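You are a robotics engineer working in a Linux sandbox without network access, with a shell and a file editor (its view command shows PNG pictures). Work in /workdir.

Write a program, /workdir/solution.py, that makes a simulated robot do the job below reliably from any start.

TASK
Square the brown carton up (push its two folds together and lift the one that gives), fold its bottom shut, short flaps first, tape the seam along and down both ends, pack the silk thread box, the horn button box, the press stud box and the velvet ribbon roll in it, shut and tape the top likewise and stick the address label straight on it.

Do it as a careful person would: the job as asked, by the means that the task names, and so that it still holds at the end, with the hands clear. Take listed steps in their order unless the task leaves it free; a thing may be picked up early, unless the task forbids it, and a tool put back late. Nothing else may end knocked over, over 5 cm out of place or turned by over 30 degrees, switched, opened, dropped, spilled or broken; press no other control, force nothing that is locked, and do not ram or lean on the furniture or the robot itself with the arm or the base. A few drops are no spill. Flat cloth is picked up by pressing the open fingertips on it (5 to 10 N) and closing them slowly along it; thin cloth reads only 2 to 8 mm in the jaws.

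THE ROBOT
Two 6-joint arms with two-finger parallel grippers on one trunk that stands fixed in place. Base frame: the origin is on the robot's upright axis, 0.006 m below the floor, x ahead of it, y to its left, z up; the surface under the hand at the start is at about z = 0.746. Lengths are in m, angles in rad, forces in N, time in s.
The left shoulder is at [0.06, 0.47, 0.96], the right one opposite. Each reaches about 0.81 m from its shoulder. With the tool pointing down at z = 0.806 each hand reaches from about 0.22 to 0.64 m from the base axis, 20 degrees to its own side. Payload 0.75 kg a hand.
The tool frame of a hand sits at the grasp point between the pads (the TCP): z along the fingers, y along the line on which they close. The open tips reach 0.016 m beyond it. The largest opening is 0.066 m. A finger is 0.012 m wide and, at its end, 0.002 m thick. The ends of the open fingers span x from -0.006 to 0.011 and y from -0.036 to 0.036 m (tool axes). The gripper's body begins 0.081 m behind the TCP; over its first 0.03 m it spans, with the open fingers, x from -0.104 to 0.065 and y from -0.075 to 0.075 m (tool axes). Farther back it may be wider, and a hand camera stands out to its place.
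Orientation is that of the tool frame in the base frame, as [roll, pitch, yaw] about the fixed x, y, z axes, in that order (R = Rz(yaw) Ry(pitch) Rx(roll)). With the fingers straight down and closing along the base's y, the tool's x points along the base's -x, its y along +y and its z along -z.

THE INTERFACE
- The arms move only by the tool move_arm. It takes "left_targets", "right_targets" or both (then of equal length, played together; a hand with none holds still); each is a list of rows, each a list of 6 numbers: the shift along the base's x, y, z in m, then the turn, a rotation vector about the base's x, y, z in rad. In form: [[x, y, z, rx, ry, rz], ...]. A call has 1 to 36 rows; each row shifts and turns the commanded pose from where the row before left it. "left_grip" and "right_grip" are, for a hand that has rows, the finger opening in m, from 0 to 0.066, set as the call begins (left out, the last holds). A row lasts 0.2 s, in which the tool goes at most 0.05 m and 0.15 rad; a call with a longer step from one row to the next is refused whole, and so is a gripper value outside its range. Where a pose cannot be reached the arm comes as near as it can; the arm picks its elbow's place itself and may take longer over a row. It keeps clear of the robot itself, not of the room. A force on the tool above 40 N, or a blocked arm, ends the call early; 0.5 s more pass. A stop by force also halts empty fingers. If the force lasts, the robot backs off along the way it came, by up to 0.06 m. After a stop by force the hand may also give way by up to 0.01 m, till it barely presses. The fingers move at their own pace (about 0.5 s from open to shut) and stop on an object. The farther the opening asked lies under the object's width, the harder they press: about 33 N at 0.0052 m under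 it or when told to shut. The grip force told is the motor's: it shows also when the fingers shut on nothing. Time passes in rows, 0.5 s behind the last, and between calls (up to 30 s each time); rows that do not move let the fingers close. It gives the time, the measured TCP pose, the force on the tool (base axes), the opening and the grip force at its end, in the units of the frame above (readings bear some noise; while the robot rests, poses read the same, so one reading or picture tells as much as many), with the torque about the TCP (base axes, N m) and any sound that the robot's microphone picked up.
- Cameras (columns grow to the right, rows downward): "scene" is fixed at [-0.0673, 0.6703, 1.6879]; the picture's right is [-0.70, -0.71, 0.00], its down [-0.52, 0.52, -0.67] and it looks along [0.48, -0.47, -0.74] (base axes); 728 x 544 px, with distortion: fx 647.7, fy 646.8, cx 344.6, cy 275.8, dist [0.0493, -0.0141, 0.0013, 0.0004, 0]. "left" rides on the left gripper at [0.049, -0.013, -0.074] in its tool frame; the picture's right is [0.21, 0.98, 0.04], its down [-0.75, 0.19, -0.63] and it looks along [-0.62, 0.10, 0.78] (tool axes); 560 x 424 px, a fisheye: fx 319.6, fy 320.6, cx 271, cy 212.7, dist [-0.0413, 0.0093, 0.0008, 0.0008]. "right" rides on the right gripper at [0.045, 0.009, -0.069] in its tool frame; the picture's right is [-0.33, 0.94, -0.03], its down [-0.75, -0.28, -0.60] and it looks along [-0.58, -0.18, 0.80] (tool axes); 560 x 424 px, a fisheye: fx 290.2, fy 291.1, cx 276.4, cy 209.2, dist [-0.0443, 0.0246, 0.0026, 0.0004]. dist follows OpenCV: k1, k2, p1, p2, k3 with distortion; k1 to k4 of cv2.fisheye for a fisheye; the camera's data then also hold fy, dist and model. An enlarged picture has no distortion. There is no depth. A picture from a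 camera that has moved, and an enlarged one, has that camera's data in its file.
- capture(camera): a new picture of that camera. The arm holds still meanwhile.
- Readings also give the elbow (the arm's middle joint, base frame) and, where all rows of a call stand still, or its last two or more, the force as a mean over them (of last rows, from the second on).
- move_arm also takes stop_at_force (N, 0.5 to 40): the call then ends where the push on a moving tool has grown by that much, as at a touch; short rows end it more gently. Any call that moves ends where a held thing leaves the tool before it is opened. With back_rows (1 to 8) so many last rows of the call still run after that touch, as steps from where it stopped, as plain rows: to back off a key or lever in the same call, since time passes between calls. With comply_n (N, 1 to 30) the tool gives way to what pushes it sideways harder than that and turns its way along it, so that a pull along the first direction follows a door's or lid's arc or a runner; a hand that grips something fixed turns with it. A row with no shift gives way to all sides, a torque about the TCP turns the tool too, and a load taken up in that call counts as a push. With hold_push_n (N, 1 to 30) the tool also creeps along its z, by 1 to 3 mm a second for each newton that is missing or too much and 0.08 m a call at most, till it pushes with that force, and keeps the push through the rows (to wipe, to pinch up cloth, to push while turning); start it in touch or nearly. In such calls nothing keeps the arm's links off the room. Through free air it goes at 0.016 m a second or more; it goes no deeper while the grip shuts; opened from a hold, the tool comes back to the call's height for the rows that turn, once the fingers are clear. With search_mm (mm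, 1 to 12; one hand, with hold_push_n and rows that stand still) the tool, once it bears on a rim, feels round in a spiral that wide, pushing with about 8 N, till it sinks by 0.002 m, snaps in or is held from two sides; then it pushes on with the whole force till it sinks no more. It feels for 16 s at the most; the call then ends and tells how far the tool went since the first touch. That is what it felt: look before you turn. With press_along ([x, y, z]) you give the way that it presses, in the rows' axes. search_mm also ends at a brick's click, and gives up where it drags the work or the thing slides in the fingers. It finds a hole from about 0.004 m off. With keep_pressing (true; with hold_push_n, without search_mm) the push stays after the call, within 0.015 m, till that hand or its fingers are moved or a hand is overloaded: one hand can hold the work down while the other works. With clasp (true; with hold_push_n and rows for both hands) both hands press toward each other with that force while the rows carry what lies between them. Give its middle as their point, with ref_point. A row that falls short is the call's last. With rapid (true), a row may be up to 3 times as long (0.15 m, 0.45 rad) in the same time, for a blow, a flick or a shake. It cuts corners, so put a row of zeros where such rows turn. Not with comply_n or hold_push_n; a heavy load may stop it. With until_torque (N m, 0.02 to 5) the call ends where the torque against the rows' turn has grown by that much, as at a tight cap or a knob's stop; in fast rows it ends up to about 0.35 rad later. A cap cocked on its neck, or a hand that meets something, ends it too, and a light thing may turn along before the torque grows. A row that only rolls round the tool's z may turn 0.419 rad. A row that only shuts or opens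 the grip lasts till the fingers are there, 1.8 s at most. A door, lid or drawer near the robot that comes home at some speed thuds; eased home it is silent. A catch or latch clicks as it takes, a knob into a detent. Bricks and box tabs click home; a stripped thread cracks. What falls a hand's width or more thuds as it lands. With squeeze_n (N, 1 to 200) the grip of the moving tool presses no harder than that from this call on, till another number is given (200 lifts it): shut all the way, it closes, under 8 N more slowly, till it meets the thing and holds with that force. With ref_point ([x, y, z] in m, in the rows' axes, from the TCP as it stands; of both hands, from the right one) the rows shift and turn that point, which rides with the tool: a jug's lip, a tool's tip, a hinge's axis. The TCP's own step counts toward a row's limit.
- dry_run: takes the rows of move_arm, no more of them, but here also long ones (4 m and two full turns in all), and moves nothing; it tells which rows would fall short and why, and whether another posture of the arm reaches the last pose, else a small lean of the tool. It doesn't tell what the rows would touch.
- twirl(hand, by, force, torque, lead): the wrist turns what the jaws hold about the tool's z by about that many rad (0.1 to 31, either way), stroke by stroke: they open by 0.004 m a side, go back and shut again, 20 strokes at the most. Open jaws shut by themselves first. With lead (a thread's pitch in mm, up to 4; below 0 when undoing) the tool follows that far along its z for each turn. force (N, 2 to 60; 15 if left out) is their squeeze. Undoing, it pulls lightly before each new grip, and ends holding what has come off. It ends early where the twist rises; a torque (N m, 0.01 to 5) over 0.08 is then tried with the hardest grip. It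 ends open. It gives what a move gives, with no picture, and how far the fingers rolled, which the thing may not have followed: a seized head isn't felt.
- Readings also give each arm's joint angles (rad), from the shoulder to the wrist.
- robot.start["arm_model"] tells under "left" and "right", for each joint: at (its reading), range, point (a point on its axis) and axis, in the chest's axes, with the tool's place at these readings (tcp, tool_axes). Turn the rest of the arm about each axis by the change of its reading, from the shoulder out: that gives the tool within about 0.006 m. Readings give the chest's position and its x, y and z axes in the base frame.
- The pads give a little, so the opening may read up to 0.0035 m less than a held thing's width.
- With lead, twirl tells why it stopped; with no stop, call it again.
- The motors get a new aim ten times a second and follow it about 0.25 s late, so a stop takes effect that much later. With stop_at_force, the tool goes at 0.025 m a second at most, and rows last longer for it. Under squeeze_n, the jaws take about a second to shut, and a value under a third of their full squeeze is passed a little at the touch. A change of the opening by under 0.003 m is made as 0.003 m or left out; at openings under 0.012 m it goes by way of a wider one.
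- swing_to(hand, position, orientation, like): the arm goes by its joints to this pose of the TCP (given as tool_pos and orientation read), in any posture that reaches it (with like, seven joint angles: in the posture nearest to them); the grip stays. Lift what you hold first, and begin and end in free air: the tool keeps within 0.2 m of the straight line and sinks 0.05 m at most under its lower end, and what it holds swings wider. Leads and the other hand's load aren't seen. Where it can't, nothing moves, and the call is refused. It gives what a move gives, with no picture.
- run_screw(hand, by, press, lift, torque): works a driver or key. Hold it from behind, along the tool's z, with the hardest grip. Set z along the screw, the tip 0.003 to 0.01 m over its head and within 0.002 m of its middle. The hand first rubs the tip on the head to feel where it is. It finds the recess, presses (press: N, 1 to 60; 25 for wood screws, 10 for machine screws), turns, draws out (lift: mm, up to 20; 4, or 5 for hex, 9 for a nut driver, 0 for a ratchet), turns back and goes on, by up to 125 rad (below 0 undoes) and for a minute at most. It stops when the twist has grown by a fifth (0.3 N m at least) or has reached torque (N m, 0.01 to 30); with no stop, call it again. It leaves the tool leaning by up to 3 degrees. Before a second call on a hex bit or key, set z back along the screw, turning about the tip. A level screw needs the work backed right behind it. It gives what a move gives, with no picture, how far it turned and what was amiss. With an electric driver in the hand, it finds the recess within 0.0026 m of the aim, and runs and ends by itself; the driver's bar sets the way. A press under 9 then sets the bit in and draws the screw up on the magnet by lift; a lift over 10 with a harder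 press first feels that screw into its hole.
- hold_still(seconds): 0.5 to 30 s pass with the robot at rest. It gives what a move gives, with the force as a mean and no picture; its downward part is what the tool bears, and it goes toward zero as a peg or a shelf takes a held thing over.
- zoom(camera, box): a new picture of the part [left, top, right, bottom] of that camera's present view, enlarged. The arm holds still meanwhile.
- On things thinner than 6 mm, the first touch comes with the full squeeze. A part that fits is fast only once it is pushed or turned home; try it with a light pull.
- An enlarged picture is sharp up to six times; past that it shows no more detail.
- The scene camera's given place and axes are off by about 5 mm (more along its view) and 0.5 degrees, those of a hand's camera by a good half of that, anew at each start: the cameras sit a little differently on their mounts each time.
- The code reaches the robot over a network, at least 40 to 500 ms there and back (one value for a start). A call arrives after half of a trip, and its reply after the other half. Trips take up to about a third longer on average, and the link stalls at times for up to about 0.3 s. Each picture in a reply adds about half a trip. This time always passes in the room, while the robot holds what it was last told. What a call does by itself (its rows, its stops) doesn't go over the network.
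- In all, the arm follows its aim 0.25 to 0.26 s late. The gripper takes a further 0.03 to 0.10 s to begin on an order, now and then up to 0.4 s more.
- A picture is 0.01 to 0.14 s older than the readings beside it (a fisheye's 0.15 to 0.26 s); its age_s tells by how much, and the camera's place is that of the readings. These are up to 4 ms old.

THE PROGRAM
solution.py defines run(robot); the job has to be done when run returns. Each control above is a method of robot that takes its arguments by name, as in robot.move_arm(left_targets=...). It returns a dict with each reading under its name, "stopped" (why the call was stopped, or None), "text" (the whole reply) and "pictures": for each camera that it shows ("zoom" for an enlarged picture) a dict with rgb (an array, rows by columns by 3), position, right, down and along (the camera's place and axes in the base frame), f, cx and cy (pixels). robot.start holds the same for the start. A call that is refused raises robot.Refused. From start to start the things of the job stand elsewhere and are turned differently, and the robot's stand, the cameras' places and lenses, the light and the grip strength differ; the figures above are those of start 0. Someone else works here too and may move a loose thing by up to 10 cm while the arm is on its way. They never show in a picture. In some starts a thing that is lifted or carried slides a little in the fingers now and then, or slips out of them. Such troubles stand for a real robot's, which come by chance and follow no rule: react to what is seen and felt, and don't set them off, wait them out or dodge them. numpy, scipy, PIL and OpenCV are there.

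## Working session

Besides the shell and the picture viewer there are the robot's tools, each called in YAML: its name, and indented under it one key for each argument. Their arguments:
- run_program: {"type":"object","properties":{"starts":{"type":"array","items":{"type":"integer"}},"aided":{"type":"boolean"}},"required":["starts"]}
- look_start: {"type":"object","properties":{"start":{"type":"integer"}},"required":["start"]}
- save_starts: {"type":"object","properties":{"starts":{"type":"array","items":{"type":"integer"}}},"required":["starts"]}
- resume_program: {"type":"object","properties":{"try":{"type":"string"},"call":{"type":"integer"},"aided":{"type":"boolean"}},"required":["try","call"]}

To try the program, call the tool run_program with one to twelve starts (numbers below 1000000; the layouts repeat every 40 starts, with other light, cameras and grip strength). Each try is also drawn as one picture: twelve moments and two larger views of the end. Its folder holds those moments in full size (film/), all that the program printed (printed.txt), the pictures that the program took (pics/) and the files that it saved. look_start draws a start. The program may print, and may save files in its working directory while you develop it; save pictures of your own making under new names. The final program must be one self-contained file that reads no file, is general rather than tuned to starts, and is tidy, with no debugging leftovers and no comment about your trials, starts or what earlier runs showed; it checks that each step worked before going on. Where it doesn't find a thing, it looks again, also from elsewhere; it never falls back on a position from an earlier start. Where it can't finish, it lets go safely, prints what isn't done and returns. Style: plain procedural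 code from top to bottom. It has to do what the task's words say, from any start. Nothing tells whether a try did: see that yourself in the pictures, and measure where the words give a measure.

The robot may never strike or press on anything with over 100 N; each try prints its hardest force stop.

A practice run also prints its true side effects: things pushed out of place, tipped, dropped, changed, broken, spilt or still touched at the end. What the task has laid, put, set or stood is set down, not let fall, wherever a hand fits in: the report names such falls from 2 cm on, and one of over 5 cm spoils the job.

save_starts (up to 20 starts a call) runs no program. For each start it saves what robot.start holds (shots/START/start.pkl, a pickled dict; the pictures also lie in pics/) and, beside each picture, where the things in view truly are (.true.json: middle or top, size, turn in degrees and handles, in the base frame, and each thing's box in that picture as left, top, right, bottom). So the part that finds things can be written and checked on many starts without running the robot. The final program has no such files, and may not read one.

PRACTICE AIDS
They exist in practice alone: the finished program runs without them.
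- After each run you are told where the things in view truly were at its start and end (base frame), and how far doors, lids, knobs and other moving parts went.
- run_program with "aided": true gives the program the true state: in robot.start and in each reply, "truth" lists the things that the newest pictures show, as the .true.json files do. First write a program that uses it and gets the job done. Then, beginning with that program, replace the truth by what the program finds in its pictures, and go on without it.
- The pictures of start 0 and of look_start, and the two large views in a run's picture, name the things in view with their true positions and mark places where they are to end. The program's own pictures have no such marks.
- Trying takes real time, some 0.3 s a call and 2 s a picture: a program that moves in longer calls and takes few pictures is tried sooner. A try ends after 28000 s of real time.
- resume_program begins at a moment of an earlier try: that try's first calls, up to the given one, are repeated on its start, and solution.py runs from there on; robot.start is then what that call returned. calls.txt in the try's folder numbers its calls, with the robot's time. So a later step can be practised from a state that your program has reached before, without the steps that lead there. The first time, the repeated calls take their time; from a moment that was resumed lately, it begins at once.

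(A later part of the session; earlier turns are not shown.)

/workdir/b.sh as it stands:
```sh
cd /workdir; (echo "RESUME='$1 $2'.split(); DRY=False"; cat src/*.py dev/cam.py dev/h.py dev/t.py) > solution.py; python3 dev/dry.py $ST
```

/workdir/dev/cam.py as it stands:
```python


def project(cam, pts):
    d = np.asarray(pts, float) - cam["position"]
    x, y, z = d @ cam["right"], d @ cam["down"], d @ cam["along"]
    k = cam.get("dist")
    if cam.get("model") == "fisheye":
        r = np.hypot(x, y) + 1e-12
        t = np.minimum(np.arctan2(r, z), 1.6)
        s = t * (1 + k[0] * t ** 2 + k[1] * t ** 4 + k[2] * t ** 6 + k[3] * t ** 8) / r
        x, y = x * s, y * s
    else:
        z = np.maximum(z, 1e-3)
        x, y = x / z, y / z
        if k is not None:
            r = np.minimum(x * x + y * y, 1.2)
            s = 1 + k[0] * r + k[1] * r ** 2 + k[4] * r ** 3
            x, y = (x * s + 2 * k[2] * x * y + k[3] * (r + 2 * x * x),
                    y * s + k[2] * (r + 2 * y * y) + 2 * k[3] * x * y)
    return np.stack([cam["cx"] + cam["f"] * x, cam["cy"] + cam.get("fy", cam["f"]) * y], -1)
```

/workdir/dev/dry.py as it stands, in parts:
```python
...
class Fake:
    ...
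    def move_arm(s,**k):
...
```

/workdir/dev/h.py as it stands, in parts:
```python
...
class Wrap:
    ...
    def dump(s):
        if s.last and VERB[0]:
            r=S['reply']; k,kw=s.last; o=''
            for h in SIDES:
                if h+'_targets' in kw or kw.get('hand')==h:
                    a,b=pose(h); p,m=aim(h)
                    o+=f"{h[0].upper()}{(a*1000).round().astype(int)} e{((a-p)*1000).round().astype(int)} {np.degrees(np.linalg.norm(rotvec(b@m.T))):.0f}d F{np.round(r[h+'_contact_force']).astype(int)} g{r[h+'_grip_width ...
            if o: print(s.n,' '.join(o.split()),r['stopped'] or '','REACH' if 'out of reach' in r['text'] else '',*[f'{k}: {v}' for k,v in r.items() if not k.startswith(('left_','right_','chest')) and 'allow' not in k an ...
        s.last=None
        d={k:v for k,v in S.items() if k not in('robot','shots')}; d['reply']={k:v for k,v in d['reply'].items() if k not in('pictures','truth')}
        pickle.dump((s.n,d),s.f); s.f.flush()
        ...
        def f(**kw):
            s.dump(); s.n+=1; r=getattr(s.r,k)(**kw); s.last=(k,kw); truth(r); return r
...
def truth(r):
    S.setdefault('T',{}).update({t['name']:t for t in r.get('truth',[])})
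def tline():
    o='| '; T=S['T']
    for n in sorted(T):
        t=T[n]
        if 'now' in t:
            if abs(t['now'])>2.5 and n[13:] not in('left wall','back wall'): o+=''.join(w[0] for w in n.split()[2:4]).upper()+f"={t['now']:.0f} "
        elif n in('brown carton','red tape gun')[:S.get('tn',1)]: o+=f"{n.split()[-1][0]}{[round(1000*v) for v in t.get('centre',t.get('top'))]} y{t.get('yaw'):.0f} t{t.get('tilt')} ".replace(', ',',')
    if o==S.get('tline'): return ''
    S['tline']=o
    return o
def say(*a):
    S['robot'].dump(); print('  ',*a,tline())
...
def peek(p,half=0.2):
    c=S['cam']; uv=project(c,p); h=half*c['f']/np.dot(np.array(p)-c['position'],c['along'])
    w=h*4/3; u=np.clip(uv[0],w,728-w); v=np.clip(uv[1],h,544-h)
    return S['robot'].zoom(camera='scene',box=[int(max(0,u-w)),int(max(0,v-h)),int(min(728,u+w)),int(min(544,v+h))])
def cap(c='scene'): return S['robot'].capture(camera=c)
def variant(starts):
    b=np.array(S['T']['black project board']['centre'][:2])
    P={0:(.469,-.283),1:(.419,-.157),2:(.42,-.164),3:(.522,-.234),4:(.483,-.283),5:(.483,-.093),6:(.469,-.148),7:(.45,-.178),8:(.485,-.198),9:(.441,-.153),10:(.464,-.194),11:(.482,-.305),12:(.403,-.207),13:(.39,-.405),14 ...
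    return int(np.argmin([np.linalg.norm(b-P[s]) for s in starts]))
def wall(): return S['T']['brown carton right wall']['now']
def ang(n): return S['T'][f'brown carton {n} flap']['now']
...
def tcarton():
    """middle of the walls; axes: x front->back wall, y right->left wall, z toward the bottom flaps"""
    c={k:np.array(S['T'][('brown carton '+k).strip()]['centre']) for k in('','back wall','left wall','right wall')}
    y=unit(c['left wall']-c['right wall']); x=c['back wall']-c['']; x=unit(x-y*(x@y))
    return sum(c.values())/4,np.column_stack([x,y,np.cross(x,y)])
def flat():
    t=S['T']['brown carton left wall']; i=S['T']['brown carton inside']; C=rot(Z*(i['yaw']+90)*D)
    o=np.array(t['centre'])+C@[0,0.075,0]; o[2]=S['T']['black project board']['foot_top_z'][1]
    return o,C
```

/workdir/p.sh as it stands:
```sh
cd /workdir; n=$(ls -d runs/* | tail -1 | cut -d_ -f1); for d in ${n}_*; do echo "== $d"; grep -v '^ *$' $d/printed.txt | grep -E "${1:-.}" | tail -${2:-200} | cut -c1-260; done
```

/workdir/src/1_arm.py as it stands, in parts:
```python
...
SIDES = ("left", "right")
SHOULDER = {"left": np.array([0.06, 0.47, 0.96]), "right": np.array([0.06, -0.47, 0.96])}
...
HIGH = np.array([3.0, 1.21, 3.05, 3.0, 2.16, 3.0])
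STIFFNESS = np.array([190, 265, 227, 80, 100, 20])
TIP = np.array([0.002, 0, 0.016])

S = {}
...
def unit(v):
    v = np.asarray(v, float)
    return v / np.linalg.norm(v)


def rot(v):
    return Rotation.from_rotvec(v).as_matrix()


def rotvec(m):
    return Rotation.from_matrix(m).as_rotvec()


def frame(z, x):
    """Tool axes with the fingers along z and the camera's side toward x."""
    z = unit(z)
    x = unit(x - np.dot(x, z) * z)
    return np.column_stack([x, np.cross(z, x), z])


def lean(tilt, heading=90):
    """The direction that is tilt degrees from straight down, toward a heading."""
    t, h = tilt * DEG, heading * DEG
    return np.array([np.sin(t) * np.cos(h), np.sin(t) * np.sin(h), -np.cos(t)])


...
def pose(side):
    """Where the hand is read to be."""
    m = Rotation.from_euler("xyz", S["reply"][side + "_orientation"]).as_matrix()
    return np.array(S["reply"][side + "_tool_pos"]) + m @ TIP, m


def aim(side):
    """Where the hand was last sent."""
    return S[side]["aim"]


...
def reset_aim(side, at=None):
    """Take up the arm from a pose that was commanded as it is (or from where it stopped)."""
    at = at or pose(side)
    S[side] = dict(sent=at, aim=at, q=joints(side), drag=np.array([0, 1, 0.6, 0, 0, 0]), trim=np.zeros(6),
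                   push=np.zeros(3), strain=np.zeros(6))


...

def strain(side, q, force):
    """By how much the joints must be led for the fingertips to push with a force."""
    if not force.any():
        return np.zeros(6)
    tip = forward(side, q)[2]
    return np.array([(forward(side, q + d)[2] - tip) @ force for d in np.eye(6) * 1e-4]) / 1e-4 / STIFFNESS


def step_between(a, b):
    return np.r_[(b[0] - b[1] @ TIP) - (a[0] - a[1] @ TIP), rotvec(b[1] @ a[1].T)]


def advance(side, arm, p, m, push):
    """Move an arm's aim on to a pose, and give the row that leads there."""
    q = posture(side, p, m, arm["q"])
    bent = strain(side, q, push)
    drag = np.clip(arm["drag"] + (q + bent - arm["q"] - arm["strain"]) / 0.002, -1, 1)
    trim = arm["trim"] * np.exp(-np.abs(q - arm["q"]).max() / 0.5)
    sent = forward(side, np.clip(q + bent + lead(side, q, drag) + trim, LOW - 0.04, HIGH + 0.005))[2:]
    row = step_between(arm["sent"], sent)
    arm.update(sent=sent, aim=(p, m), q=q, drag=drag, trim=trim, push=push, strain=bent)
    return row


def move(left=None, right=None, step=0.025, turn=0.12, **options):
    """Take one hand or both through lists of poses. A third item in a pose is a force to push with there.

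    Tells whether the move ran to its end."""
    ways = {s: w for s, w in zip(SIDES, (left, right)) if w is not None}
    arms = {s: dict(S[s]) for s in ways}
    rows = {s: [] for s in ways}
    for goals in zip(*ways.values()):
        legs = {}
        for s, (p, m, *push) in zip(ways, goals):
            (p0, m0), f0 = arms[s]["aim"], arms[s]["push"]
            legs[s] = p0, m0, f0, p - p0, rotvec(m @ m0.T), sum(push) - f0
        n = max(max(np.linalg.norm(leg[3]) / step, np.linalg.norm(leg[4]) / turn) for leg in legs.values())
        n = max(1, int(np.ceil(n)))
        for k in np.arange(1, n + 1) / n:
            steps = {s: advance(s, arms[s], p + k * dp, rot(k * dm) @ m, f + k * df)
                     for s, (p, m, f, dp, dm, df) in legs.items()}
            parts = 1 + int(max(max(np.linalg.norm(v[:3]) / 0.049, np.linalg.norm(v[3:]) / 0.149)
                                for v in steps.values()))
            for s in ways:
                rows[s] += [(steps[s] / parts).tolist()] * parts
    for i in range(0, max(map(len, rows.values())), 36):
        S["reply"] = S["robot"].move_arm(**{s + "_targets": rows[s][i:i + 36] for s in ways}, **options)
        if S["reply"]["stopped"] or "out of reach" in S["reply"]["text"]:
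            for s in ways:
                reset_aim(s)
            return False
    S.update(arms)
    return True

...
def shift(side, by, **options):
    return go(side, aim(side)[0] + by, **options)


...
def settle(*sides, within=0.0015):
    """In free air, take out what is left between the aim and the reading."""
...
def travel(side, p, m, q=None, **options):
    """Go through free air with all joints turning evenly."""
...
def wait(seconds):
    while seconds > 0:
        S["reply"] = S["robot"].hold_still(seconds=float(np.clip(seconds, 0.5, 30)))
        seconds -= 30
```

```bash
cd /workdir && python3 - <<'E'
s=open('src/1_arm.py').read()
a=s.index('def strain'); b=s.index('def step_between'); s=s[:a]+s[b:]
s=s.replace(''',
                   push=np.zeros(3), strain=np.zeros(6))''',')').replace("STIFFNESS = np.array([190, 265, 227, 80, 100, 20])\n","")
s=s.replace("def advance(side, arm, p, m, push)","def advance(side, arm, p, m)").replace("    bent = strain(side, q, push)\n","").replace('(q + bent - arm["q"] - arm["strain"])','(q - arm["q"])').replace("q + bent + lead","q + lead").replace(", push=push, strain=bent","")
s=s.replace(''' A third item in a pose is a force to push with there.

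    Tells''',' Tells').replace('''        for s, (p, m, *push) in zip(ways, goals):
            (p0, m0), f0 = arms[s]["aim"], arms[s]["push"]
            legs[s] = p0, m0, f0, p - p0, rotvec(m @ m0.T), sum(push) - f0
        n = max(max(np.linalg.norm(leg[3]) / step, np.linalg.norm(leg[4]) / turn) for leg in legs.values())''','''        for s, (p, m) in zip(ways, goals):
            p0, m0 = arms[s]["aim"]
            legs[s] = p0, m0, p - p0, rotvec(m @ m0.T)
        n = max(max(np.linalg.norm(dp) / step, np.linalg.norm(dm) / turn) for _, _, dp, dm in legs.values())''').replace('''@ m, f + k * df)
                     for s, (p, m, f, dp, dm, df) in''','''@ m) for s, (p, m, dp, dm) in''')
open('src/1_arm.py','w').write(s)
s=open('dev/h.py').read()
s=s.replace("def wall(): return S['T']['brown carton right wall']['now']","def wall(): return S['wall']").replace("for t in r.get('truth',[])})","for t in r.get('truth',[])})\n    for t in r.get('truth',[]):\n        if t['name'].endswith('wall'): S['wall']=180-t['now'] if 'back' in t['name'] else t['now']").replace("n[13:] not in('left wall','back wall')","'wall' not in n").replace("o='| ';","o=f\"| W{wall():.1f} \";").replace("'time','truth'","'time','arm_model','truth'")
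open('dev/h.py','w').write(s)
E
cat > dev/t.py <<'E'
def main(robot):
    o,C=flat(); v=variant([7,9,10]); x,y=C[:,0],C[:,1]
    mL=C@frame(lean(23,-90),-Y); mR=C@frame(lean(25,90),Y); w=[0,0,0.015][v]
    pl=o+C@[-0.025,0.016,0]; pr=o+C@[-0.025,-0.378,0]
    travel('left',pl+Z*0.1,mL,left_grip=w); travel('right',pr+Z*0.1,mR,right_grip=w)
    move([(pl+Z*0.02,mL)],[(pr+Z*0.02,mR)]); settle(*SIDES)
    move([(pl-Z*0.008,mL)],[(pr-Z*0.008,mR)],step=0.006)
    pl[2],pr[2]=pose('left')[0][2],pose('right')[0][2]; say(pl[2]-o[2],pr[2]-o[2])
    t=np.cross(unit((pl-SHOULDER['left'])*[1,1,0]),Z)
    for h in(0.006,0.008,0.004,0.010):
        move([(pl-Z*0.003,mL)],[(pr+Z*h,mR)]); settle('right',within=0.0007)
        a,b=pl-y*0.012-Z*0.004,pr+y*0.012+Z*h
        L=lambda f:(a+t*f*0.0009-y*f*0.0001,mL)
        move([L(f) for f in(0,5,10)],[(b+y*f*0.0009,mR) for f in(0,5,10)],step=0.004)
        move([L(f) for f in(15,22)],[(b+y*f*0.0009,mR) for f in(15,22)],step=0.004)
        arc=lambda t:b+0.15*(y*(np.cos(2*D)-np.cos(t*D))+Z*(np.sin(t*D)-np.sin(2*D)))
        fo=lambda t:np.interp(t,[6,12,25,50],[22,16,9,5])
        def lift(ts): move([L(fo(t)) for t in ts],[(arc(t)+y*fo(t)*0.0009,mR) for t in ts],step=0.006)
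        lift([3,4,5,6,7]); lift([9,12])
        if wall()>5 or DRY: break
        lift([8,3])
    lift([15,20,25]); lift([30,35,40]); lift([45,50,55,60]); peek(o-y*0.15,0.25)
E
sh b.sh
```

```text
END 19 34
```

run_program:
  starts: [7,9,10]
  aided: true

```text
start 7: the program ran to its end; ended at 37 s after 19 calls; force stops 0; side effects: swap carton right is still touched; swap carton back is still touched; swap carton left is still touched; picture: runs/033_start7/film.png
truly, at the start (base frame, m): brown carton middle [0.463, -0.104, 0.755], turned -96.0 degrees; silk thread box middle [0.341, 0.15, 0.769], turned -164.0 degrees; brown carton inside top [0.418, -0.099, 0.831], turned -96.0 degrees; horn button box middle [0.383, 0.252, 0.768], turned 92.0 degrees; press stud box middle [0.545, 0.231, 0.766], turned -151.0 degrees; velvet ribbon roll middle [0.431, 0.134, 0.768], turned 23.0 degrees; address label middle [0.559, 0.113, 0.828], turned -96.0 degrees; brown carton left bottom flap middle [0.381, -0.066, 0.761], turned to 0.0 degrees (shut 90.0, open 0.0); brown carton front bottom flap middle [0.374, -0.095, 0.755], turned to 0.0 degrees (shut 90.0, open 0.0); brown carton left wall middle [0.465, -0.074, 0.761], turned to 2.0 degrees (shut 90.0, open 0.0); brown carton back bottom flap middle [0.36, -0.244, 0.764], turned to 0.0 degrees (shut 90.0, open 0.0); black project board middle [0.45, -0.178, 0.747], turned -96.0 degrees; brown carton right bottom flap middle [0.361, -0.275, 0.757], turned to -0.0 degrees (shut 90.0, open 0.0); brown carton back wall middle [0.448, -0.253, 0.764], turned to 178.0 degrees (shut 90.0, open 0.0); brown carton right wall middle [0.445, -0.283, 0.757], turned to 2.0 degrees (shut 90.0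, open 0.0); brown carton left top flap middle [0.55, -0.082, 0.761], turned to 0.0 degrees (shut 90.0, open 0.0)
truly, at the end (base frame, m): brown carton middle [0.464, -0.106, 0.758], turned -96.0 degrees; silk thread box middle [0.341, 0.15, 0.769], turned -164.0 degrees; brown carton inside top [0.421, -0.1, 0.836], turned -96.0 degrees; horn button box middle [0.383, 0.252, 0.768], turned 92.0 degrees; press stud box middle [0.545, 0.231, 0.766], turned -151.0 degrees; velvet ribbon roll middle [0.431, 0.134, 0.768], turned 23.0 degrees; address label middle [0.559, 0.113, 0.828], turned -96.0 degrees; brown carton left wall middle [0.473, -0.035, 0.825], turned to 60.5 degrees (shut 90.0, open 0.0); brown carton right wall middle [0.449, -0.247, 0.826], turned to 60.5 degrees (shut 90.0, open 0.0); brown carton left bottom flap middle [0.388, -0.026, 0.827], turned to 0.0 degrees (shut 90.0, open 0.0); brown carton right bottom flap middle [0.365, -0.238, 0.828], turned to -0.0 degrees (shut 90.0, open 0.0); brown carton back wall middle [0.458, -0.177, 0.893], turned to 119.5 degrees (shut 90.0, open 0.0); brown carton left top flap middle [0.557, -0.045, 0.824], turned to 0.0 degrees (shut 90.0, open 0.0); brown carton back bottom flap middle [0.37, -0.168, 0.895], turned to 0.0 degrees (shut 90.0, open 0.0); brown carton front bottom flap middle [0.376, -0.096, 0.759], turned to 0.0 degrees (shut 90.0, open 0.0); brown carton right top flap middle [0.534, -0.257, 0.825], turned to -0.0 degrees (shut 90.0, open 0.0)
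truly, parts that move: brown carton left bottom flap turns from 90 (shut) to 0 (open) degrees: 0 at the start, 0 to 0 on the way, 0 at the end; brown carton front bottom flap turns from 90 (shut) to 0 (open) degrees: 0 at the start, 0 to 0 on the way, 0 at the end; brown carton left wall turns from 90 (shut) to 0 (open) degrees: 2 at the start, 2 to 60.5 on the way, 60.5 at the end; brown carton back bottom flap turns from 90 (shut) to 0 (open) degrees: 0 at the start, 0 to 0 on the way, 0 at the end; brown carton right bottom flap turns from 90 (shut) to 0 (open) degrees: -0 at the start, -0 to -0 on the way, -0 at the end; brown carton back wall turns from 90 (shut) to 0 (open) degrees: 178 at the start, 119.5 to 178 on the way, 119.5 at the end; brown carton right wall turns from 90 (shut) to 0 (open) degrees: 2 at the start, 2 to 60.5 on the way, 60.5 at the end; brown carton left top flap turns from 90 (shut) to 0 (open) degrees: 0 at the start, 0 to 0 on the way, 0 at the end

start 9: the program ran to its end; ended at 31 s after 19 calls; force stops 0; side effects: swap carton right is still touched; swap carton back is still touched; swap carton left is still touched; picture: runs/033_start9/film.png
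truly, at the start (base frame, m): brown carton middle [0.449, -0.078, 0.745], turned -93.0 degrees; silk thread box middle [0.343, 0.147, 0.76], turned -145.0 degrees; brown carton inside top [0.405, -0.076, 0.821], turned -93.0 degrees; horn button box middle [0.376, 0.245, 0.759], turned 87.0 degrees; press stud box middle [0.566, 0.259, 0.757], turned 161.0 degrees; velvet ribbon roll middle [0.427, 0.128, 0.757], turned 50.0 degrees; address label middle [0.535, 0.143, 0.818], turned -93.0 degrees; label feeder middle [0.561, 0.142, 0.78], turned -93.0 degrees; brown carton front bottom flap middle [0.361, -0.074, 0.745], turned to 0.0 degrees (shut 90.0, open 0.0); brown carton left bottom flap middle [0.366, -0.044, 0.751], turned to 0.0 degrees (shut 90.0, open 0.0); brown carton back bottom flap middle [0.353, -0.223, 0.754], turned to 0.0 degrees (shut 90.0, open 0.0); brown carton left wall middle [0.451, -0.048, 0.751], turned to 2.0 degrees (shut 90.0, open 0.0); brown carton right bottom flap middle [0.356, -0.254, 0.747], turned to -0.0 degrees (shut 90.0, open 0.0); black project board middle [0.441, -0.153, 0.737], turned -93.0 degrees; brown carton back wall middle [0.442, -0.228, 0.754], turned to 178.0 degrees (shut 90.0, open 0.0); brown carton right wall middle [0.44, -0.258, 0.747], turned to 2.0 degrees (shut 90.0, open 0.0)
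truly, at the end (base frame, m): brown carton middle [0.453, -0.075, 0.749], turned -93.0 degrees; silk thread box middle [0.343, 0.147, 0.76], turned -145.0 degrees; brown carton inside top [0.41, -0.071, 0.827], turned -93.0 degrees; horn button box middle [0.376, 0.245, 0.759], turned 87.0 degrees; press stud box middle [0.566, 0.259, 0.757], turned 161.0 degrees; velvet ribbon roll middle [0.427, 0.128, 0.757], turned 50.0 degrees; address label middle [0.535, 0.143, 0.818], turned -93.0 degrees; brown carton left wall middle [0.457, -0.006, 0.815], turned to 58.7 degrees (shut 90.0, open 0.0); brown carton right wall middle [0.447, -0.219, 0.818], turned to 58.7 degrees (shut 90.0, open 0.0); brown carton left bottom flap middle [0.373, -0.002, 0.816], turned to 0.0 degrees (shut 90.0, open 0.0); brown carton right bottom flap middle [0.362, -0.215, 0.819], turned to -0.0 degrees (shut 90.0, open 0.0); brown carton back wall middle [0.452, -0.15, 0.883], turned to 121.3 degrees (shut 90.0, open 0.0); brown carton left top flap middle [0.542, -0.01, 0.813], turned to 0.0 degrees (shut 90.0, open 0.0); brown carton back bottom flap middle [0.363, -0.146, 0.884], turned to 0.0 degrees (shut 90.0, open 0.0); brown carton front bottom flap middle [0.364, -0.071, 0.751], turned to 0.0 degrees (shut 90.0, open 0.0); brown carton right top flap middle [0.532, -0.223, 0.816], turned to -0.0 degrees (shut 90.0, open 0.0)
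truly, parts that move: brown carton front bottom flap turns from 90 (shut) to 0 (open) degrees: 0 at the start, 0 to 0 on the way, 0 at the end; brown carton left bottom flap turns from 90 (shut) to 0 (open) degrees: 0 at the start, 0 to 0 on the way, 0 at the end; brown carton back bottom flap turns from 90 (shut) to 0 (open) degrees: 0 at the start, 0 to 0 on the way, 0 at the end; brown carton left wall turns from 90 (shut) to 0 (open) degrees: 2 at the start, 2 to 58.7 on the way, 58.7 at the end; brown carton right bottom flap turns from 90 (shut) to 0 (open) degrees: -0 at the start, -0 to -0 on the way, -0 at the end; brown carton back wall turns from 90 (shut) to 0 (open) degrees: 178 at the start, 121.3 to 178 on the way, 121.3 at the end; brown carton right wall turns from 90 (shut) to 0 (open) degrees: 2 at the start, 2 to 58.7 on the way, 58.7 at the end; brown carton left top flap turns from 90 (shut) to 0 (open) degrees: 0 at the start, 0 to 0 on the way, 0 at the end

start 10: the program ran to its end; ended at 76 s after 47 calls; force stops 0; side effects: the hand isn't clear of swap carton; picture: runs/033_start10/film.png
truly, at the start (base frame, m): brown carton middle [0.47, -0.119, 0.745], turned -91.0 degrees; silk thread box middle [0.316, 0.05, 0.76], turned 107.0 degrees; brown carton inside top [0.425, -0.119, 0.822], turned -91.0 degrees; horn button box middle [0.354, 0.191, 0.759], turned 12.0 degrees; press stud box middle [0.531, 0.224, 0.757], turned -130.0 degrees; velvet ribbon roll middle [0.43, 0.082, 0.757], turned 91.0 degrees; address label middle [0.548, 0.105, 0.818], turned -91.0 degrees; brown carton left bottom flap middle [0.385, -0.088, 0.751], turned to 0.0 degrees (shut 90.0, open 0.0); brown carton front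 bottom flap middle [0.381, -0.118, 0.745], turned to 0.0 degrees (shut 90.0, open 0.0); brown carton back bottom flap middle [0.379, -0.268, 0.754], turned to 0.0 degrees (shut 90.0, open 0.0); brown carton left wall middle [0.47, -0.089, 0.751], turned to 2.0 degrees (shut 90.0, open 0.0); black project board middle [0.464, -0.194, 0.737], turned -91.0 degrees; brown carton right bottom flap middle [0.382, -0.298, 0.747], turned to -0.0 degrees (shut 90.0, open 0.0); brown carton back wall middle [0.468, -0.269, 0.754], turned to 178.0 degrees (shut 90.0, open 0.0); brown carton right wall middle [0.467, -0.299, 0.747], turned to 2.0 degrees (shut 90.0, open 0.0); brown carton left top flap middle [0.555, -0.09, 0.751], turned to 0.0 degrees (shut 90.0, open 0.0)
truly, at the end (base frame, m): brown carton middle [0.47, -0.142, 0.745], turned -88.0 degrees; silk thread box middle [0.316, 0.05, 0.76], turned 107.0 degrees; brown carton inside top [0.426, -0.144, 0.822], turned -88.0 degrees; horn button box middle [0.354, 0.191, 0.759], turned 12.0 degrees; press stud box middle [0.531, 0.224, 0.757], turned -130.0 degrees; velvet ribbon roll middle [0.43, 0.082, 0.757], turned 91.0 degrees; address label middle [0.548, 0.105, 0.818], turned -91.0 degrees; brown carton left wall middle [0.469, -0.112, 0.751], turned to 2.0 degrees (shut 90.0, open 0.0); brown carton left bottom flap middle [0.385, -0.115, 0.751], turned to 0.0 degrees (shut 90.0, open 0.0); brown carton back wall middle [0.476, -0.292, 0.754], turned to 178.0 degrees (shut 90.0, open 0.0); brown carton left top flap middle [0.554, -0.11, 0.751], turned to 0.0 degrees (shut 90.0, open 0.0); brown carton back bottom flap middle [0.387, -0.295, 0.754], turned to 0.0 degrees (shut 90.0, open 0.0); brown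 carton front bottom flap middle [0.382, -0.145, 0.745], turned to 0.0 degrees (shut 90.0, open 0.0); brown carton right wall middle [0.477, -0.323, 0.747], turned to 2.0 degrees (shut 90.0, open 0.0); brown carton right bottom flap middle [0.392, -0.325, 0.748], turned to 0.1 degrees (shut 90.0, open 0.0); label feeder middle [0.574, 0.105, 0.781], turned -91.0 degrees
truly, parts that move: brown carton left bottom flap turns from 90 (shut) to 0 (open) degrees: 0 at the start, 0 to 0 on the way, 0 at the end; brown carton front bottom flap turns from 90 (shut) to 0 (open) degrees: 0 at the start, 0 to 0 on the way, 0 at the end; brown carton back bottom flap turns from 90 (shut) to 0 (open) degrees: 0 at the start, 0 to 0 on the way, 0 at the end; brown carton left wall turns from 90 (shut) to 0 (open) degrees: 2 at the start, 2 to 2 on the way, 2 at the end; brown carton right bottom flap turns from 90 (shut) to 0 (open) degrees: -0 at the start, -0 to 0.1 on the way, 0.1 at the end; brown carton back wall turns from 90 (shut) to 0 (open) degrees: 178 at the start, 178 to 178 on the way, 178 at the end; brown carton right wall turns from 90 (shut) to 0 (open) degrees: 2 at the start, 2 to 2 on the way, 2 at the end; brown carton left top flap turns from 90 (shut) to 0 (open) degrees: 0 at the start, 0 to 0 on the way, 0 at the end
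```

```bash
cd /workdir && sed -i 's/cut -c1-260/sed -E "s\/ g0.0\/\/g; s\/ [0-9]d\/\/g; s\/\\[ \/[\/g; s\/ +\/ \/g" | cut -c1-200/' p.sh; sh p.sh '\||^  |END|stop'
```

```text
== runs/033_start10
1 L[446 3 851] e[0 1 8] F[-10 9 0] g15.0 | W2.0 c[470,-119,745] y-91 t0 
 0.000524448934450028 0.0023202064962343227 
12 L[451 -8 747] e[12 8 8] F[-11 21 10] g15.7 R[446 -384 752] e[6 -13 1] F[-2 -13 3] g15.4 | W2.0 c[471,-118,745] y-91 t0 
14 L[434 -26 747] e[2 -2 8] F[-9 10 5] g15.0 R[442 -359 767] e[2 0 3] F[3 1 -5] g15.4 | W2.0 c[463,-133,745] y-86 t0 
18 R[442 -392 754] e[2 -1 1] F[-8 0 3] g15.4 | W2.0 c[463,-133,747] y-86 t1 
19 R[437 -390 753] e[-3 1 -1] F[2 -2 4] g15.4 | W2.0 c[466,-131,749] y-88 t2 
20 R[442 -392 755] e[2 -1 1] F[-6 0 2] g15.4 | W2.0 c[464,-131,747] y-87 t1 
21 L[442 -16 745] e[2 0 6] F[-8 11 2] g15.0 R[444 -370 755] e[4 0 2] F[-2 -2 3] g15.4 | W2.0 c[465,-130,748] y-87 t2 
22 L[434 -23 744] e[3 1 5] F[-6 11 3] g15.0 R[444 -362 755] e[3 -2 1] F[-2 -2 4] g15.4 | W2.0 c[462,-136,749] y-85 t2 
23 L[433 -24 744] e[1 -1 5] F[-5 6 2] g15.0 R[444 -359 769] e[3 1 2] F[4 0 -5] g15.4 | W2.0 c[462,-137,749] y-85 t2 
24 L[437 -22 745] e[1 -1 5] F[0 0 0] g15.0 R[444 -362 783] e[4 0 4] F[3 1 -5] g15.4 | W2.0 c[462,-137,745] y-85 t0 
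26 L[449 1 746] e[3 -1 5] F[10 -9 -5] g15.0 R[442 -391 755] e[2 0 5] F[0 1 2] g15.4 | W2.0 c[462,-138,748] y-85 t2 
27 R[442 -392 753] e[2 0 4] F[-7 0 10] g15.0 | W2.0 c[462,-138,749] y-85 t2 
30 L[446 -16 747] e[6 1 7] F[1 3 2] g15.0 R[443 -381 753] e[3 -11 3] F[-3 -15 26] g14.7 | W2.0 c[462,-129,749] y-85 t2 
31 L[446 -15 746] e[15 10 6] F[1 10 4] g14.7 R[446 -374 754] e[5 -15 4] F[-6 -15 22] g14.7 | W2.0 c[464,-128,749] y-85 t2 
32 L[435 -25 746] e[3 -1 7] F[-3 3 3] g15.0 R[437 -360 759] e[-3 0 -4] F[6 1 -5] g15.4 | W2.0 c[477,-139,746] y-89 t0 
33 L[438 -23 747] e[2 -2 8] F[0 -1 1] g15.0 R[437 -363 771] e[-3 -1 -4] F[6 1 -6] g15.4 | W2.0 c[477,-139,745] y-89 t0 
34 L[434 -25 747] e[3 -1 7] F[-7 9 4] g15.0 R[438 -360 754] e[-2 0 2] F[-5 -4 11] g15.0 | W2.0 c[477,-139,749] y-89 t2 
35 L[448 2 747] e[1 0 6] F[11 -10 -5] g15.0 R[436 -391 755] e[-4 1 -1] F[5 1 -4] g15.4 | W2.0 c[472,-169,749] y-88 t2 
36 R[441 -393 757] e[2 -2 1] F[-6 0 2] g15.4 | W2.0 c[470,-169,747] y-87 t1 
37 R[441 -391 755] e[1 0 0] F[-3 -1 4] g15.4 | W2.0 c[470,-169,748] y-87 t2 
38 R[439 -390 755] e[-1 1 -1] F[6 0 0] g15.4 | W2.0 c[471,-169,749] y-88 t2 
39 L[442 -18 747] e[3 -1 7] F[-8 8 3] g15.0 R[438 -373 755] e[-2 -2 -1] F[3 -3 2] g15.4 | W2.0 c[469,-152,749] y-88 t2 
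40 L[433 -25 746] e[2 -1 6] F[-6 9 2] g15.0 R[439 -361 755] e[-2 -1 0] F[-2 -1 1] g15.4 | W2.0 c[470,-143,748] y-88 t2 
41 L[433 -25 746] e[1 -2 6] F[-5 5 2] g15.0 R[438 -360 768] e[-2 0 -1] F[0 0 -6] g15.4 | W2.0 c[470,-142,745] y-88 t0 
END 47 76
== runs/033_start7
1 L[451 19 862] e[1 0 9] F[-8 7 0] | W2.0 c[463,-104,755] y-96 t0 
 0.0013420059800526296 0.0025936625266740343 
8 L[453 18 755] e[4 -1 4] F[3 -3 -5] R[408 -373 763] e[-1 -1 1] F[4 0 -5] | W2.0 c[463,-104,755] y-95 t0 
12 L[454 10 755] e[12 9 4] F[-4 13 6] R[413 -363 760] e[2 -11 -1] F[-5 -12 4] | W2.0 c[464,-103,755] y-97 t0 
13 L[455 11 754] e[22 19 4] F[-3 20 10] R[415 -361 759] e[4 -20 -2] F[-8 -21 4] | W2.0 c[466,-102,755] y-97 t0 
14 L[455 11 754] e[22 18 4] F[-1 17 10] R[415 -359 772] e[3 -19 -2] F[-3 -18 -6] | W7.0 c[466,-102,755] y-97 t0 
15 L[455 11 754] e[18 15 4] F[6 8 7] R[415 -357 787] e[4 -14 0] F[-2 -11 -5] | W12.2 c[467,-102,755] y-96 t0 
16 L[454 10 754] e[12 9 4] F[-3 11 4] R[416 -346 822] e[4 -7 2] F[-2 -7 -5] | W26.1 c[465,-103,756] y-96 t0 
17 L[453 9 755] e[9 7 4] F[-4 8 1] R[417 -325 857] e[3 -5 5] F[0 -4 -4] | W41.0 c[464,-104,757] y-96 t1 
18 L[453 9 755] e[8 5 4] F[-3 6 0] R[420 -285 893] e[2 -3 6] F[1 -2 -4] | W60.5 c[464,-106,758] y-96 t1 
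END 19 36
== runs/033_start9
1 L[434 44 852] e[3 -1 9] F[-7 7 0] | W2.0 c[449,-78,745] y-93 t0 
 0.0020689461983399715 -0.001414179689791406 
12 L[433 34 745] e[10 8 4] F[2 6 5] R[413 -335 746] e[1 -6 -2] F[-6 -10 4] | W2.0 c[451,-75,745] y-94 t0 
13 L[433 33 745] e[18 16 4] F[-1 16 12] R[417 -334 745] e[5 -16 -3] F[-6 -19 5] | W2.0 c[454,-75,745] y-92 t0 
14 L[433 33 745] e[18 16 4] F[1 14 12] R[419 -333 760] e[7 -16 -1] F[5 -14 -5] | W7.7 c[454,-75,745] y-92 t0 
15 L[433 34 745] e[13 13 4] F[-6 16 6] R[415 -331 772] e[4 -11 -1] F[5 -10 -5] | W12.1 c[452,-74,745] y-93 t0 
16 L[434 36 745] e[10 10 4] F[0 8 2] R[416 -325 807] e[4 -9 1] F[-1 -10 -5] | W13.1 c[453,-73,755] y-93 t5 
17 L[434 35 745] e[9 8 4] F[-2 7 1] R[416 -300 842] e[3 -4 4] F[0 -4 -5] | W37.6 c[454,-74,749] y-93 t2 
18 L[434 35 745] e[7 6 4] F[1 2 1] R[417 -260 877] e[2 -2 5] F[0 -2 -4] | W58.5 c[453,-75,749] y-93 t2 
END 19 31
```

```bash
cd /workdir && cat > dev/t.py <<'E'
def main(robot):
    c=np.array(S['T']['brown carton']['centre']); C=rot(Z*(S['T']['brown carton']['yaw']+90)*D); x,y=C[:,0],C[:,1]
    mR=aim('right')[1]; d=lambda t:-y*np.cos(t*D)+Z*np.sin(t*D)
    h=aim('right')[0]-y*0.0045-0.15*d(60)
    arc=lambda t,i=0.002:(h+(0.15-i)*d(t)+y*0.003,mR)
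    move(right=[arc(65),arc(70)],step=0.006)
    shift('left',y*0.03+Z*0.1)
    for t in (80,100,120): move(right=[arc(t-5),arc(t),arc(t+5),arc(t+10)],step=0.006)
    move(right=[arc(135),arc(138)],step=0.006); peek(c,0.25)
    for w in (0,10,10,10):
        wait(w); move(right=[arc(t,-0.004) for t in(125,110,95,85,70,60)],step=0.02); say(w,S['reply']['time'])
        if wall()>86: break
        move(right=[arc(t) for t in np.linspace(wall(),138,9)],step=0.008)
    shift('right',Z*0.05-y*0.03)
E
sh b.sh 033_start9 19
```

```text
END 38 92
```

resume_program:
  try: "033_start9"
  call: 19
  aided: true

```text
start 9: the program ran to its end; ended at 70 s after 12 calls; force stops 1, the hardest at 40 N; side effects: none; picture: runs/034_start9/film.png
truly, at the start (base frame, m): brown carton middle [0.449, -0.078, 0.745], turned -93.0 degrees; silk thread box middle [0.343, 0.147, 0.76], turned -145.0 degrees; brown carton inside top [0.405, -0.076, 0.821], turned -93.0 degrees; horn button box middle [0.376, 0.245, 0.759], turned 87.0 degrees; press stud box middle [0.566, 0.259, 0.757], turned 161.0 degrees; velvet ribbon roll middle [0.427, 0.128, 0.757], turned 50.0 degrees; address label middle [0.535, 0.143, 0.818], turned -93.0 degrees; label feeder middle [0.561, 0.142, 0.78], turned -93.0 degrees; brown carton front bottom flap middle [0.361, -0.074, 0.745], turned to 0.0 degrees (shut 90.0, open 0.0); brown carton left bottom flap middle [0.366, -0.044, 0.751], turned to 0.0 degrees (shut 90.0, open 0.0); brown carton back bottom flap middle [0.353, -0.223, 0.754], turned to 0.0 degrees (shut 90.0, open 0.0); brown carton left wall middle [0.451, -0.048, 0.751], turned to 2.0 degrees (shut 90.0, open 0.0); brown carton right bottom flap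 middle [0.356, -0.254, 0.747], turned to -0.0 degrees (shut 90.0, open 0.0); black project board middle [0.441, -0.153, 0.737], turned -93.0 degrees; brown carton back wall middle [0.442, -0.228, 0.754], turned to 178.0 degrees (shut 90.0, open 0.0); brown carton right wall middle [0.44, -0.258, 0.747], turned to 2.0 degrees (shut 90.0, open 0.0)
truly, at the end (base frame, m): brown carton middle [0.446, -0.118, 0.745], turned -97.0 degrees; silk thread box middle [0.343, 0.147, 0.76], turned -145.0 degrees; brown carton inside top [0.401, -0.113, 0.821], turned -97.0 degrees; horn button box middle [0.376, 0.245, 0.759], turned 87.0 degrees; press stud box middle [0.566, 0.259, 0.757], turned 161.0 degrees; velvet ribbon roll middle [0.427, 0.128, 0.757], turned 50.0 degrees; address label middle [0.535, 0.143, 0.818], turned -93.0 degrees; brown carton left wall middle [0.458, -0.008, 0.822], turned to 92.4 degrees (shut 90.0, open 0.0); brown carton left bottom flap middle [0.374, 0.001, 0.822], turned to -0.0 degrees (shut 90.0, open 0.0); brown carton left top flap middle [0.543, -0.018, 0.822], turned to -0.0 degrees (shut 90.0, open 0.0); label feeder middle [0.561, 0.142, 0.78], turned -93.0 degrees; brown carton right wall middle [0.434, -0.22, 0.822], turned to 92.4 degrees (shut 90.0, open 0.0); brown carton right bottom flap middle [0.35, -0.211, 0.822], turned to -0.2 degrees (shut 90.0, open 0.0); brown carton right top flap middle [0.518, -0.23, 0.821], turned to 0.0 degrees (shut 90.0, open 0.0); brown carton back wall middle [0.446, -0.111, 0.898], turned to 87.6 degrees (shut 90.0, open 0.0); brown carton back bottom flap middle [0.358, -0.101, 0.898], turned to 0.1 degrees (shut 90.0, open 0.0)
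truly, parts that move: brown carton front bottom flap turns from 90 (shut) to 0 (open) degrees: 0 at the start, 0 to 0 on the way, 0 at the end; brown carton left bottom flap turns from 90 (shut) to 0 (open) degrees: 0 at the start, 0 to 0 on the way, -0 at the end; brown carton back bottom flap turns from 90 (shut) to 0 (open) degrees: 0 at the start, 0 to 0.1 on the way, 0.1 at the end; brown carton left wall turns from 90 (shut) to 0 (open) degrees: 2 at the start, 2 to 135 on the way, 92.4 at the end; brown carton right bottom flap turns from 90 (shut) to 0 (open) degrees: -0 at the start, -0.2 to -0 on the way, -0.2 at the end; brown carton back wall turns from 90 (shut) to 0 (open) degrees: 178 at the start, 45 to 178 on the way, 87.6 at the end; brown carton right wall turns from 90 (shut) to 0 (open) degrees: 2 at the start, 2 to 135 on the way, 92.4 at the end; brown carton left top flap turns from 90 (shut) to 0 (open) degrees: 0 at the start, 0 to 0 on the way, -0 at the end
```

```bash
cd /workdir && sh p.sh
```

```text
== runs/034_start9
20 R[419 -237 887] e[3 -2 6] F[-8 -5 0] | W69.1 c[453,-76,749] y-93 t1 
21 L[431 63 841] e[3 5 0] F[9 -7 -4] | W72.4 c[444,-40,803] y-96 t23 
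22 R[419 -186 897] e[0 -2 6] F[-6 -6 1] | W95.4 c[446,-37,798] y-96 t24 
23 R[426 -140 890] e[4 -6 9] F[-9 -14 4] | W115.1 c[462,-31,798] y-93 t31 
24 R[439 -101 890] e[15 -12 34] F[-15 -28 23] | W135.0 c[473,-30,811] y-94 t39 
25 R[442 -101 891] e[0 0 0] F[0 -1 4] stopped in row 2 (right hand): the force on the tool passed its limit at 40 N (the readings are from after the stop); the commanded pose is now the measured one |
27 R[413 -258 888] e[-2 3 12] F[8 3 -2] heard: thud | W85.2 c[462,-28,745] y-101 t0 
 0 47.6 
28 R[435 -75 868] e[10 -1 27] F[-6 -13 15] | W135.0 c[453,-113,754] y-97 t5 
30 R[415 -261 887] e[0 1 11] F[8 2 -2] | W92.4 c[446,-118,745] y-97 t0 
 10 69.1 
31 R[412 -289 938] e[-1 3 12] F[0 2 -5] 
END 31 70
```

```bash
cd /workdir && cat > dev/t.py <<'E'
def main(robot):
    cap(); c,K=tcarton(); say(c,K[:,1])
    y=K[:,1]; C=np.column_stack([np.cross(y,Z),y,Z])
    L=lambda c,C,a,d:(c+C@Y*(0.1085+d),C@frame(lean(58,-75),-Z)@rot(Z*-(a-45)*D))
    R=lambda c,C,a,d:(c-C@Y*(0.1085+d),C@frame(lean(55,90),-Z)@rot(Z*a*D))
    shift('left',[0,0.02,0.15],left_grip=0); shift('right',[0,-0.03,0.05],right_grip=0)
    for s,f in(('left',L),('right',R)):
        travel(s,*f(c+Z*0.17,C,0,0.04))
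    both=lambda *w,**k:move([L(*x) for x in w],[R(*x) for x in w],**k)
    both((c+Z*0.05,C,0,0.02),(c,C,0,0.02)); settle('left','right')
    both((c,C,0,0.0),step=0.006)
    both((c,C,0,-0.004),step=0.006)
    both((c+Z*0.015,C,0,-0.004),step=0.01)
    both((c+Z*0.03,C,0,-0.004),step=0.01)
    c2=np.array([0.42,-0.14,c[2]+0.09]); C2=np.eye(3)
    both((c+Z*0.09,C,0,-0.004),(c2,C2,0,-0.004),step=0.01,turn=0.05)
    for a in (30,60,90): both((c2,C2,a,-0.004),turn=0.08); k=tcarton()[1]; say(np.degrees(rotvec(k)).round())
    peek(c2,0.25)
E
sh b.sh 034_start9 31
```

```text
END 50 113
```

resume_program:
  try: "034_start9"
  call: 31
  aided: true

```text
start 9: the program ran to its end; ended at 110 s after 19 calls; force stops 1, the hardest at 40 N; side effects: none; picture: runs/035_start9/film.png
truly, at the start (base frame, m): brown carton middle [0.449, -0.078, 0.745], turned -93.0 degrees; silk thread box middle [0.343, 0.147, 0.76], turned -145.0 degrees; brown carton inside top [0.405, -0.076, 0.821], turned -93.0 degrees; horn button box middle [0.376, 0.245, 0.759], turned 87.0 degrees; press stud box middle [0.566, 0.259, 0.757], turned 161.0 degrees; velvet ribbon roll middle [0.427, 0.128, 0.757], turned 50.0 degrees; address label middle [0.535, 0.143, 0.818], turned -93.0 degrees; label feeder middle [0.561, 0.142, 0.78], turned -93.0 degrees; brown carton front bottom flap middle [0.361, -0.074, 0.745], turned to 0.0 degrees (shut 90.0, open 0.0); brown carton left bottom flap middle [0.366, -0.044, 0.751], turned to 0.0 degrees (shut 90.0, open 0.0); brown carton back bottom flap middle [0.353, -0.223, 0.754], turned to 0.0 degrees (shut 90.0, open 0.0); brown carton left wall middle [0.451, -0.048, 0.751], turned to 2.0 degrees (shut 90.0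, open 0.0); brown carton right bottom flap middle [0.356, -0.254, 0.747], turned to -0.0 degrees (shut 90.0, open 0.0); black project board middle [0.441, -0.153, 0.737], turned -93.0 degrees; brown carton back wall middle [0.442, -0.228, 0.754], turned to 178.0 degrees (shut 90.0, open 0.0); brown carton right wall middle [0.44, -0.258, 0.747], turned to 2.0 degrees (shut 90.0, open 0.0)
truly, at the end (base frame, m): brown carton middle [0.446, -0.114, 0.745], turned -96.0 degrees; silk thread box middle [0.343, 0.147, 0.76], turned -145.0 degrees; horn button box middle [0.376, 0.245, 0.759], turned 87.0 degrees; press stud box middle [0.566, 0.259, 0.757], turned 161.0 degrees; velvet ribbon roll middle [0.427, 0.128, 0.757], turned 50.0 degrees; address label middle [0.535, 0.143, 0.818], turned -93.0 degrees; brown carton back wall middle [0.447, -0.11, 0.898], turned to 88.4 degrees (shut 90.0, open 0.0); brown carton left wall middle [0.458, -0.006, 0.822], turned to 91.6 degrees (shut 90.0, open 0.0); brown carton right wall middle [0.435, -0.218, 0.822], turned to 91.6 degrees (shut 90.0, open 0.0); brown carton back bottom flap middle [0.358, -0.1, 0.898], turned to 0.1 degrees (shut 90.0, open 0.0); brown carton left bottom flap middle [0.374, 0.004, 0.822], turned to -0.0 degrees (shut 90.0, open 0.0); brown carton left top flap middle [0.543, -0.015, 0.822], turned to -0.0 degrees (shut 90.0, open 0.0); brown carton back top flap middle [0.535, -0.119, 0.898], turned to 0.0 degrees (shut 90.0, open 0.0); brown carton right top flap middle [0.519, -0.227, 0.822], turned to 0.0 degrees (shut 90.0, open 0.0); brown carton right bottom flap middle [0.35, -0.209, 0.822], turned to -0.2 degrees (shut 90.0, open 0.0); brown carton front bottom flap middle [0.358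, -0.104, 0.745], turned to 1.0 degrees (shut 90.0, open 0.0)
truly, parts that move: brown carton front bottom flap turns from 90 (shut) to 0 (open) degrees: 0 at the start, 0 to 1.3 on the way, 1 at the end; brown carton left bottom flap turns from 90 (shut) to 0 (open) degrees: 0 at the start, 0 to 0 on the way, -0 at the end; brown carton back bottom flap turns from 90 (shut) to 0 (open) degrees: 0 at the start, 0 to 0.1 on the way, 0.1 at the end; brown carton left wall turns from 90 (shut) to 0 (open) degrees: 2 at the start, 2 to 135 on the way, 91.6 at the end; brown carton right bottom flap turns from 90 (shut) to 0 (open) degrees: -0 at the start, -0.2 to -0 on the way, -0.2 at the end; brown carton back wall turns from 90 (shut) to 0 (open) degrees: 178 at the start, 45 to 178 on the way, 88.4 at the end; brown carton right wall turns from 90 (shut) to 0 (open) degrees: 2 at the start, 2 to 135 on the way, 91.6 at the end; brown carton left top flap turns from 90 (shut) to 0 (open) degrees: 0 at the start, 0 to 0 on the way, -0 at the end
```

```bash
cd /workdir && sh p.sh
```

```text
== runs/035_start9
 [0.446 -0.1142 0.8217] [0.1125 0.9937 0. ] 
33 L[448 96 998] e[20 18 7] F[-1 0 -4] 
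34 R[411 -320 988] e[-2 2 12] F[0 0 -4] 
35 L[463 50 1012] e[35 -28 21] 174d F[6 -3 2] 
36 L[481 52 1010] e[18 18 18] F[6 -4 2] 
37 R[427 -262 1002] e[-2 0 10] F[1 0 3] 
38 L[478 31 828] e[18 18 7] F[-6 4 3] R[429 -239 834] e[-2 3 12] F[1 0 4] 
39 L[460 24 815] e[0 11 -7] F[9 -5 -6] R[432 -243 823] e[1 -1 1] F[2 0 3] 
40 L[458 20 817] e[-2 7 -5] F[9 -5 -6] 
41 L[457 20 816] e[-3 7 -6] F[8 -4 -4] R[430 -242 821] e[-1 0 -1] F[-4 -1 2] 
42 L[458 1 822] e[0 7 1] F[-6 6 3] R[435 -223 822] e[1 -1 0] F[-6 -2 3] | W92.4 c[446,-117,745] y-96 t0 
43 L[460 -2 822] e[2 9 0] F[-7 7 4] R[435 -220 821] e[1 -2 0] F[-5 -3 3] | W92.3 c[446,-114,745] y-96 t0 
44 L[461 -2 834] e[4 9 -3] F[4 -1 -5] R[433 -220 836] e[-1 -2 -1] F[0 -1 -5] | W92.0 c[446,-114,745] y-96 t0 
45 L[460 -1 850] e[2 10 -2] F[2 -2 -4] R[437 -219 852] e[2 -1 0] F[-1 -2 -6] | W92.3 c[446,-114,745] y-96 t0 
46 L[433 -20 912] e[13 16 0] F[8 -7 -3] R[421 -243 918] e[1 1 6] F[-2 0 -3] | W91.6 c[446,-114,745] y-96 t0 
47 L[435 -20 917] e[15 15 5] F[-2 1 -2] R[419 -244 919] e[-1 1 7] F[-4 0 0] 
 [-5. -90. -5.] 
48 L[441 -21 923] e[21 15 12] F[0 -2 0] R[419 -244 921] e[-1 1 10] F[-3 -1 1] 
 [-5. -90. -5.] 
49 L[443 -20 923] e[23 15 12] F[2 -2 1] R[421 -243 924] e[1 1 12] F[-1 0 1] 
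 [-5. -90. -5.] 
END 50 110
```

```bash
cd /workdir && python3 - <<'E'
s=open('src/1_arm.py').read()
s=s.replace('''            for s in ways:
                reset_aim(s)
            return False''','''            for s in SIDES if S["reply"]["stopped"] else ways:
                reset_aim(s)
            return False''')
open('src/1_arm.py','w').write(s)
E
cat > dev/t.py <<'E'
def main(robot):
    def both(d,i=0,**k): move([(aim('left')[0]+d-y*i,aim('left')[1])],[(aim('right')[0]+d+y*i,aim('right')[1])],**k)
    c,K=tcarton(); y=K[:,1]; x=np.cross(y,Z); C=np.column_stack([x,y,Z])
    both(x*0,0.006,step=0.003)
    both(Z*0.012,step=0.005)
    both(-Z*0.012,step=0.005)
    ref=(c-pose('right')[0]).tolist()
    for rows in ([[0]*6]*5,[[0,0,0.004,0,0,0]]*8):
        r=S['reply']=robot.move_arm(left_targets=rows,right_targets=rows,clasp=True,hold_push_n=6,ref_point=ref)
        say([l for l in r['text'].split('\n') if not l.startswith(('left','right','chest','time'))])
    peek(c,0.25)
E
sh b.sh 035_start9 43
```

```text
END 49 107
```

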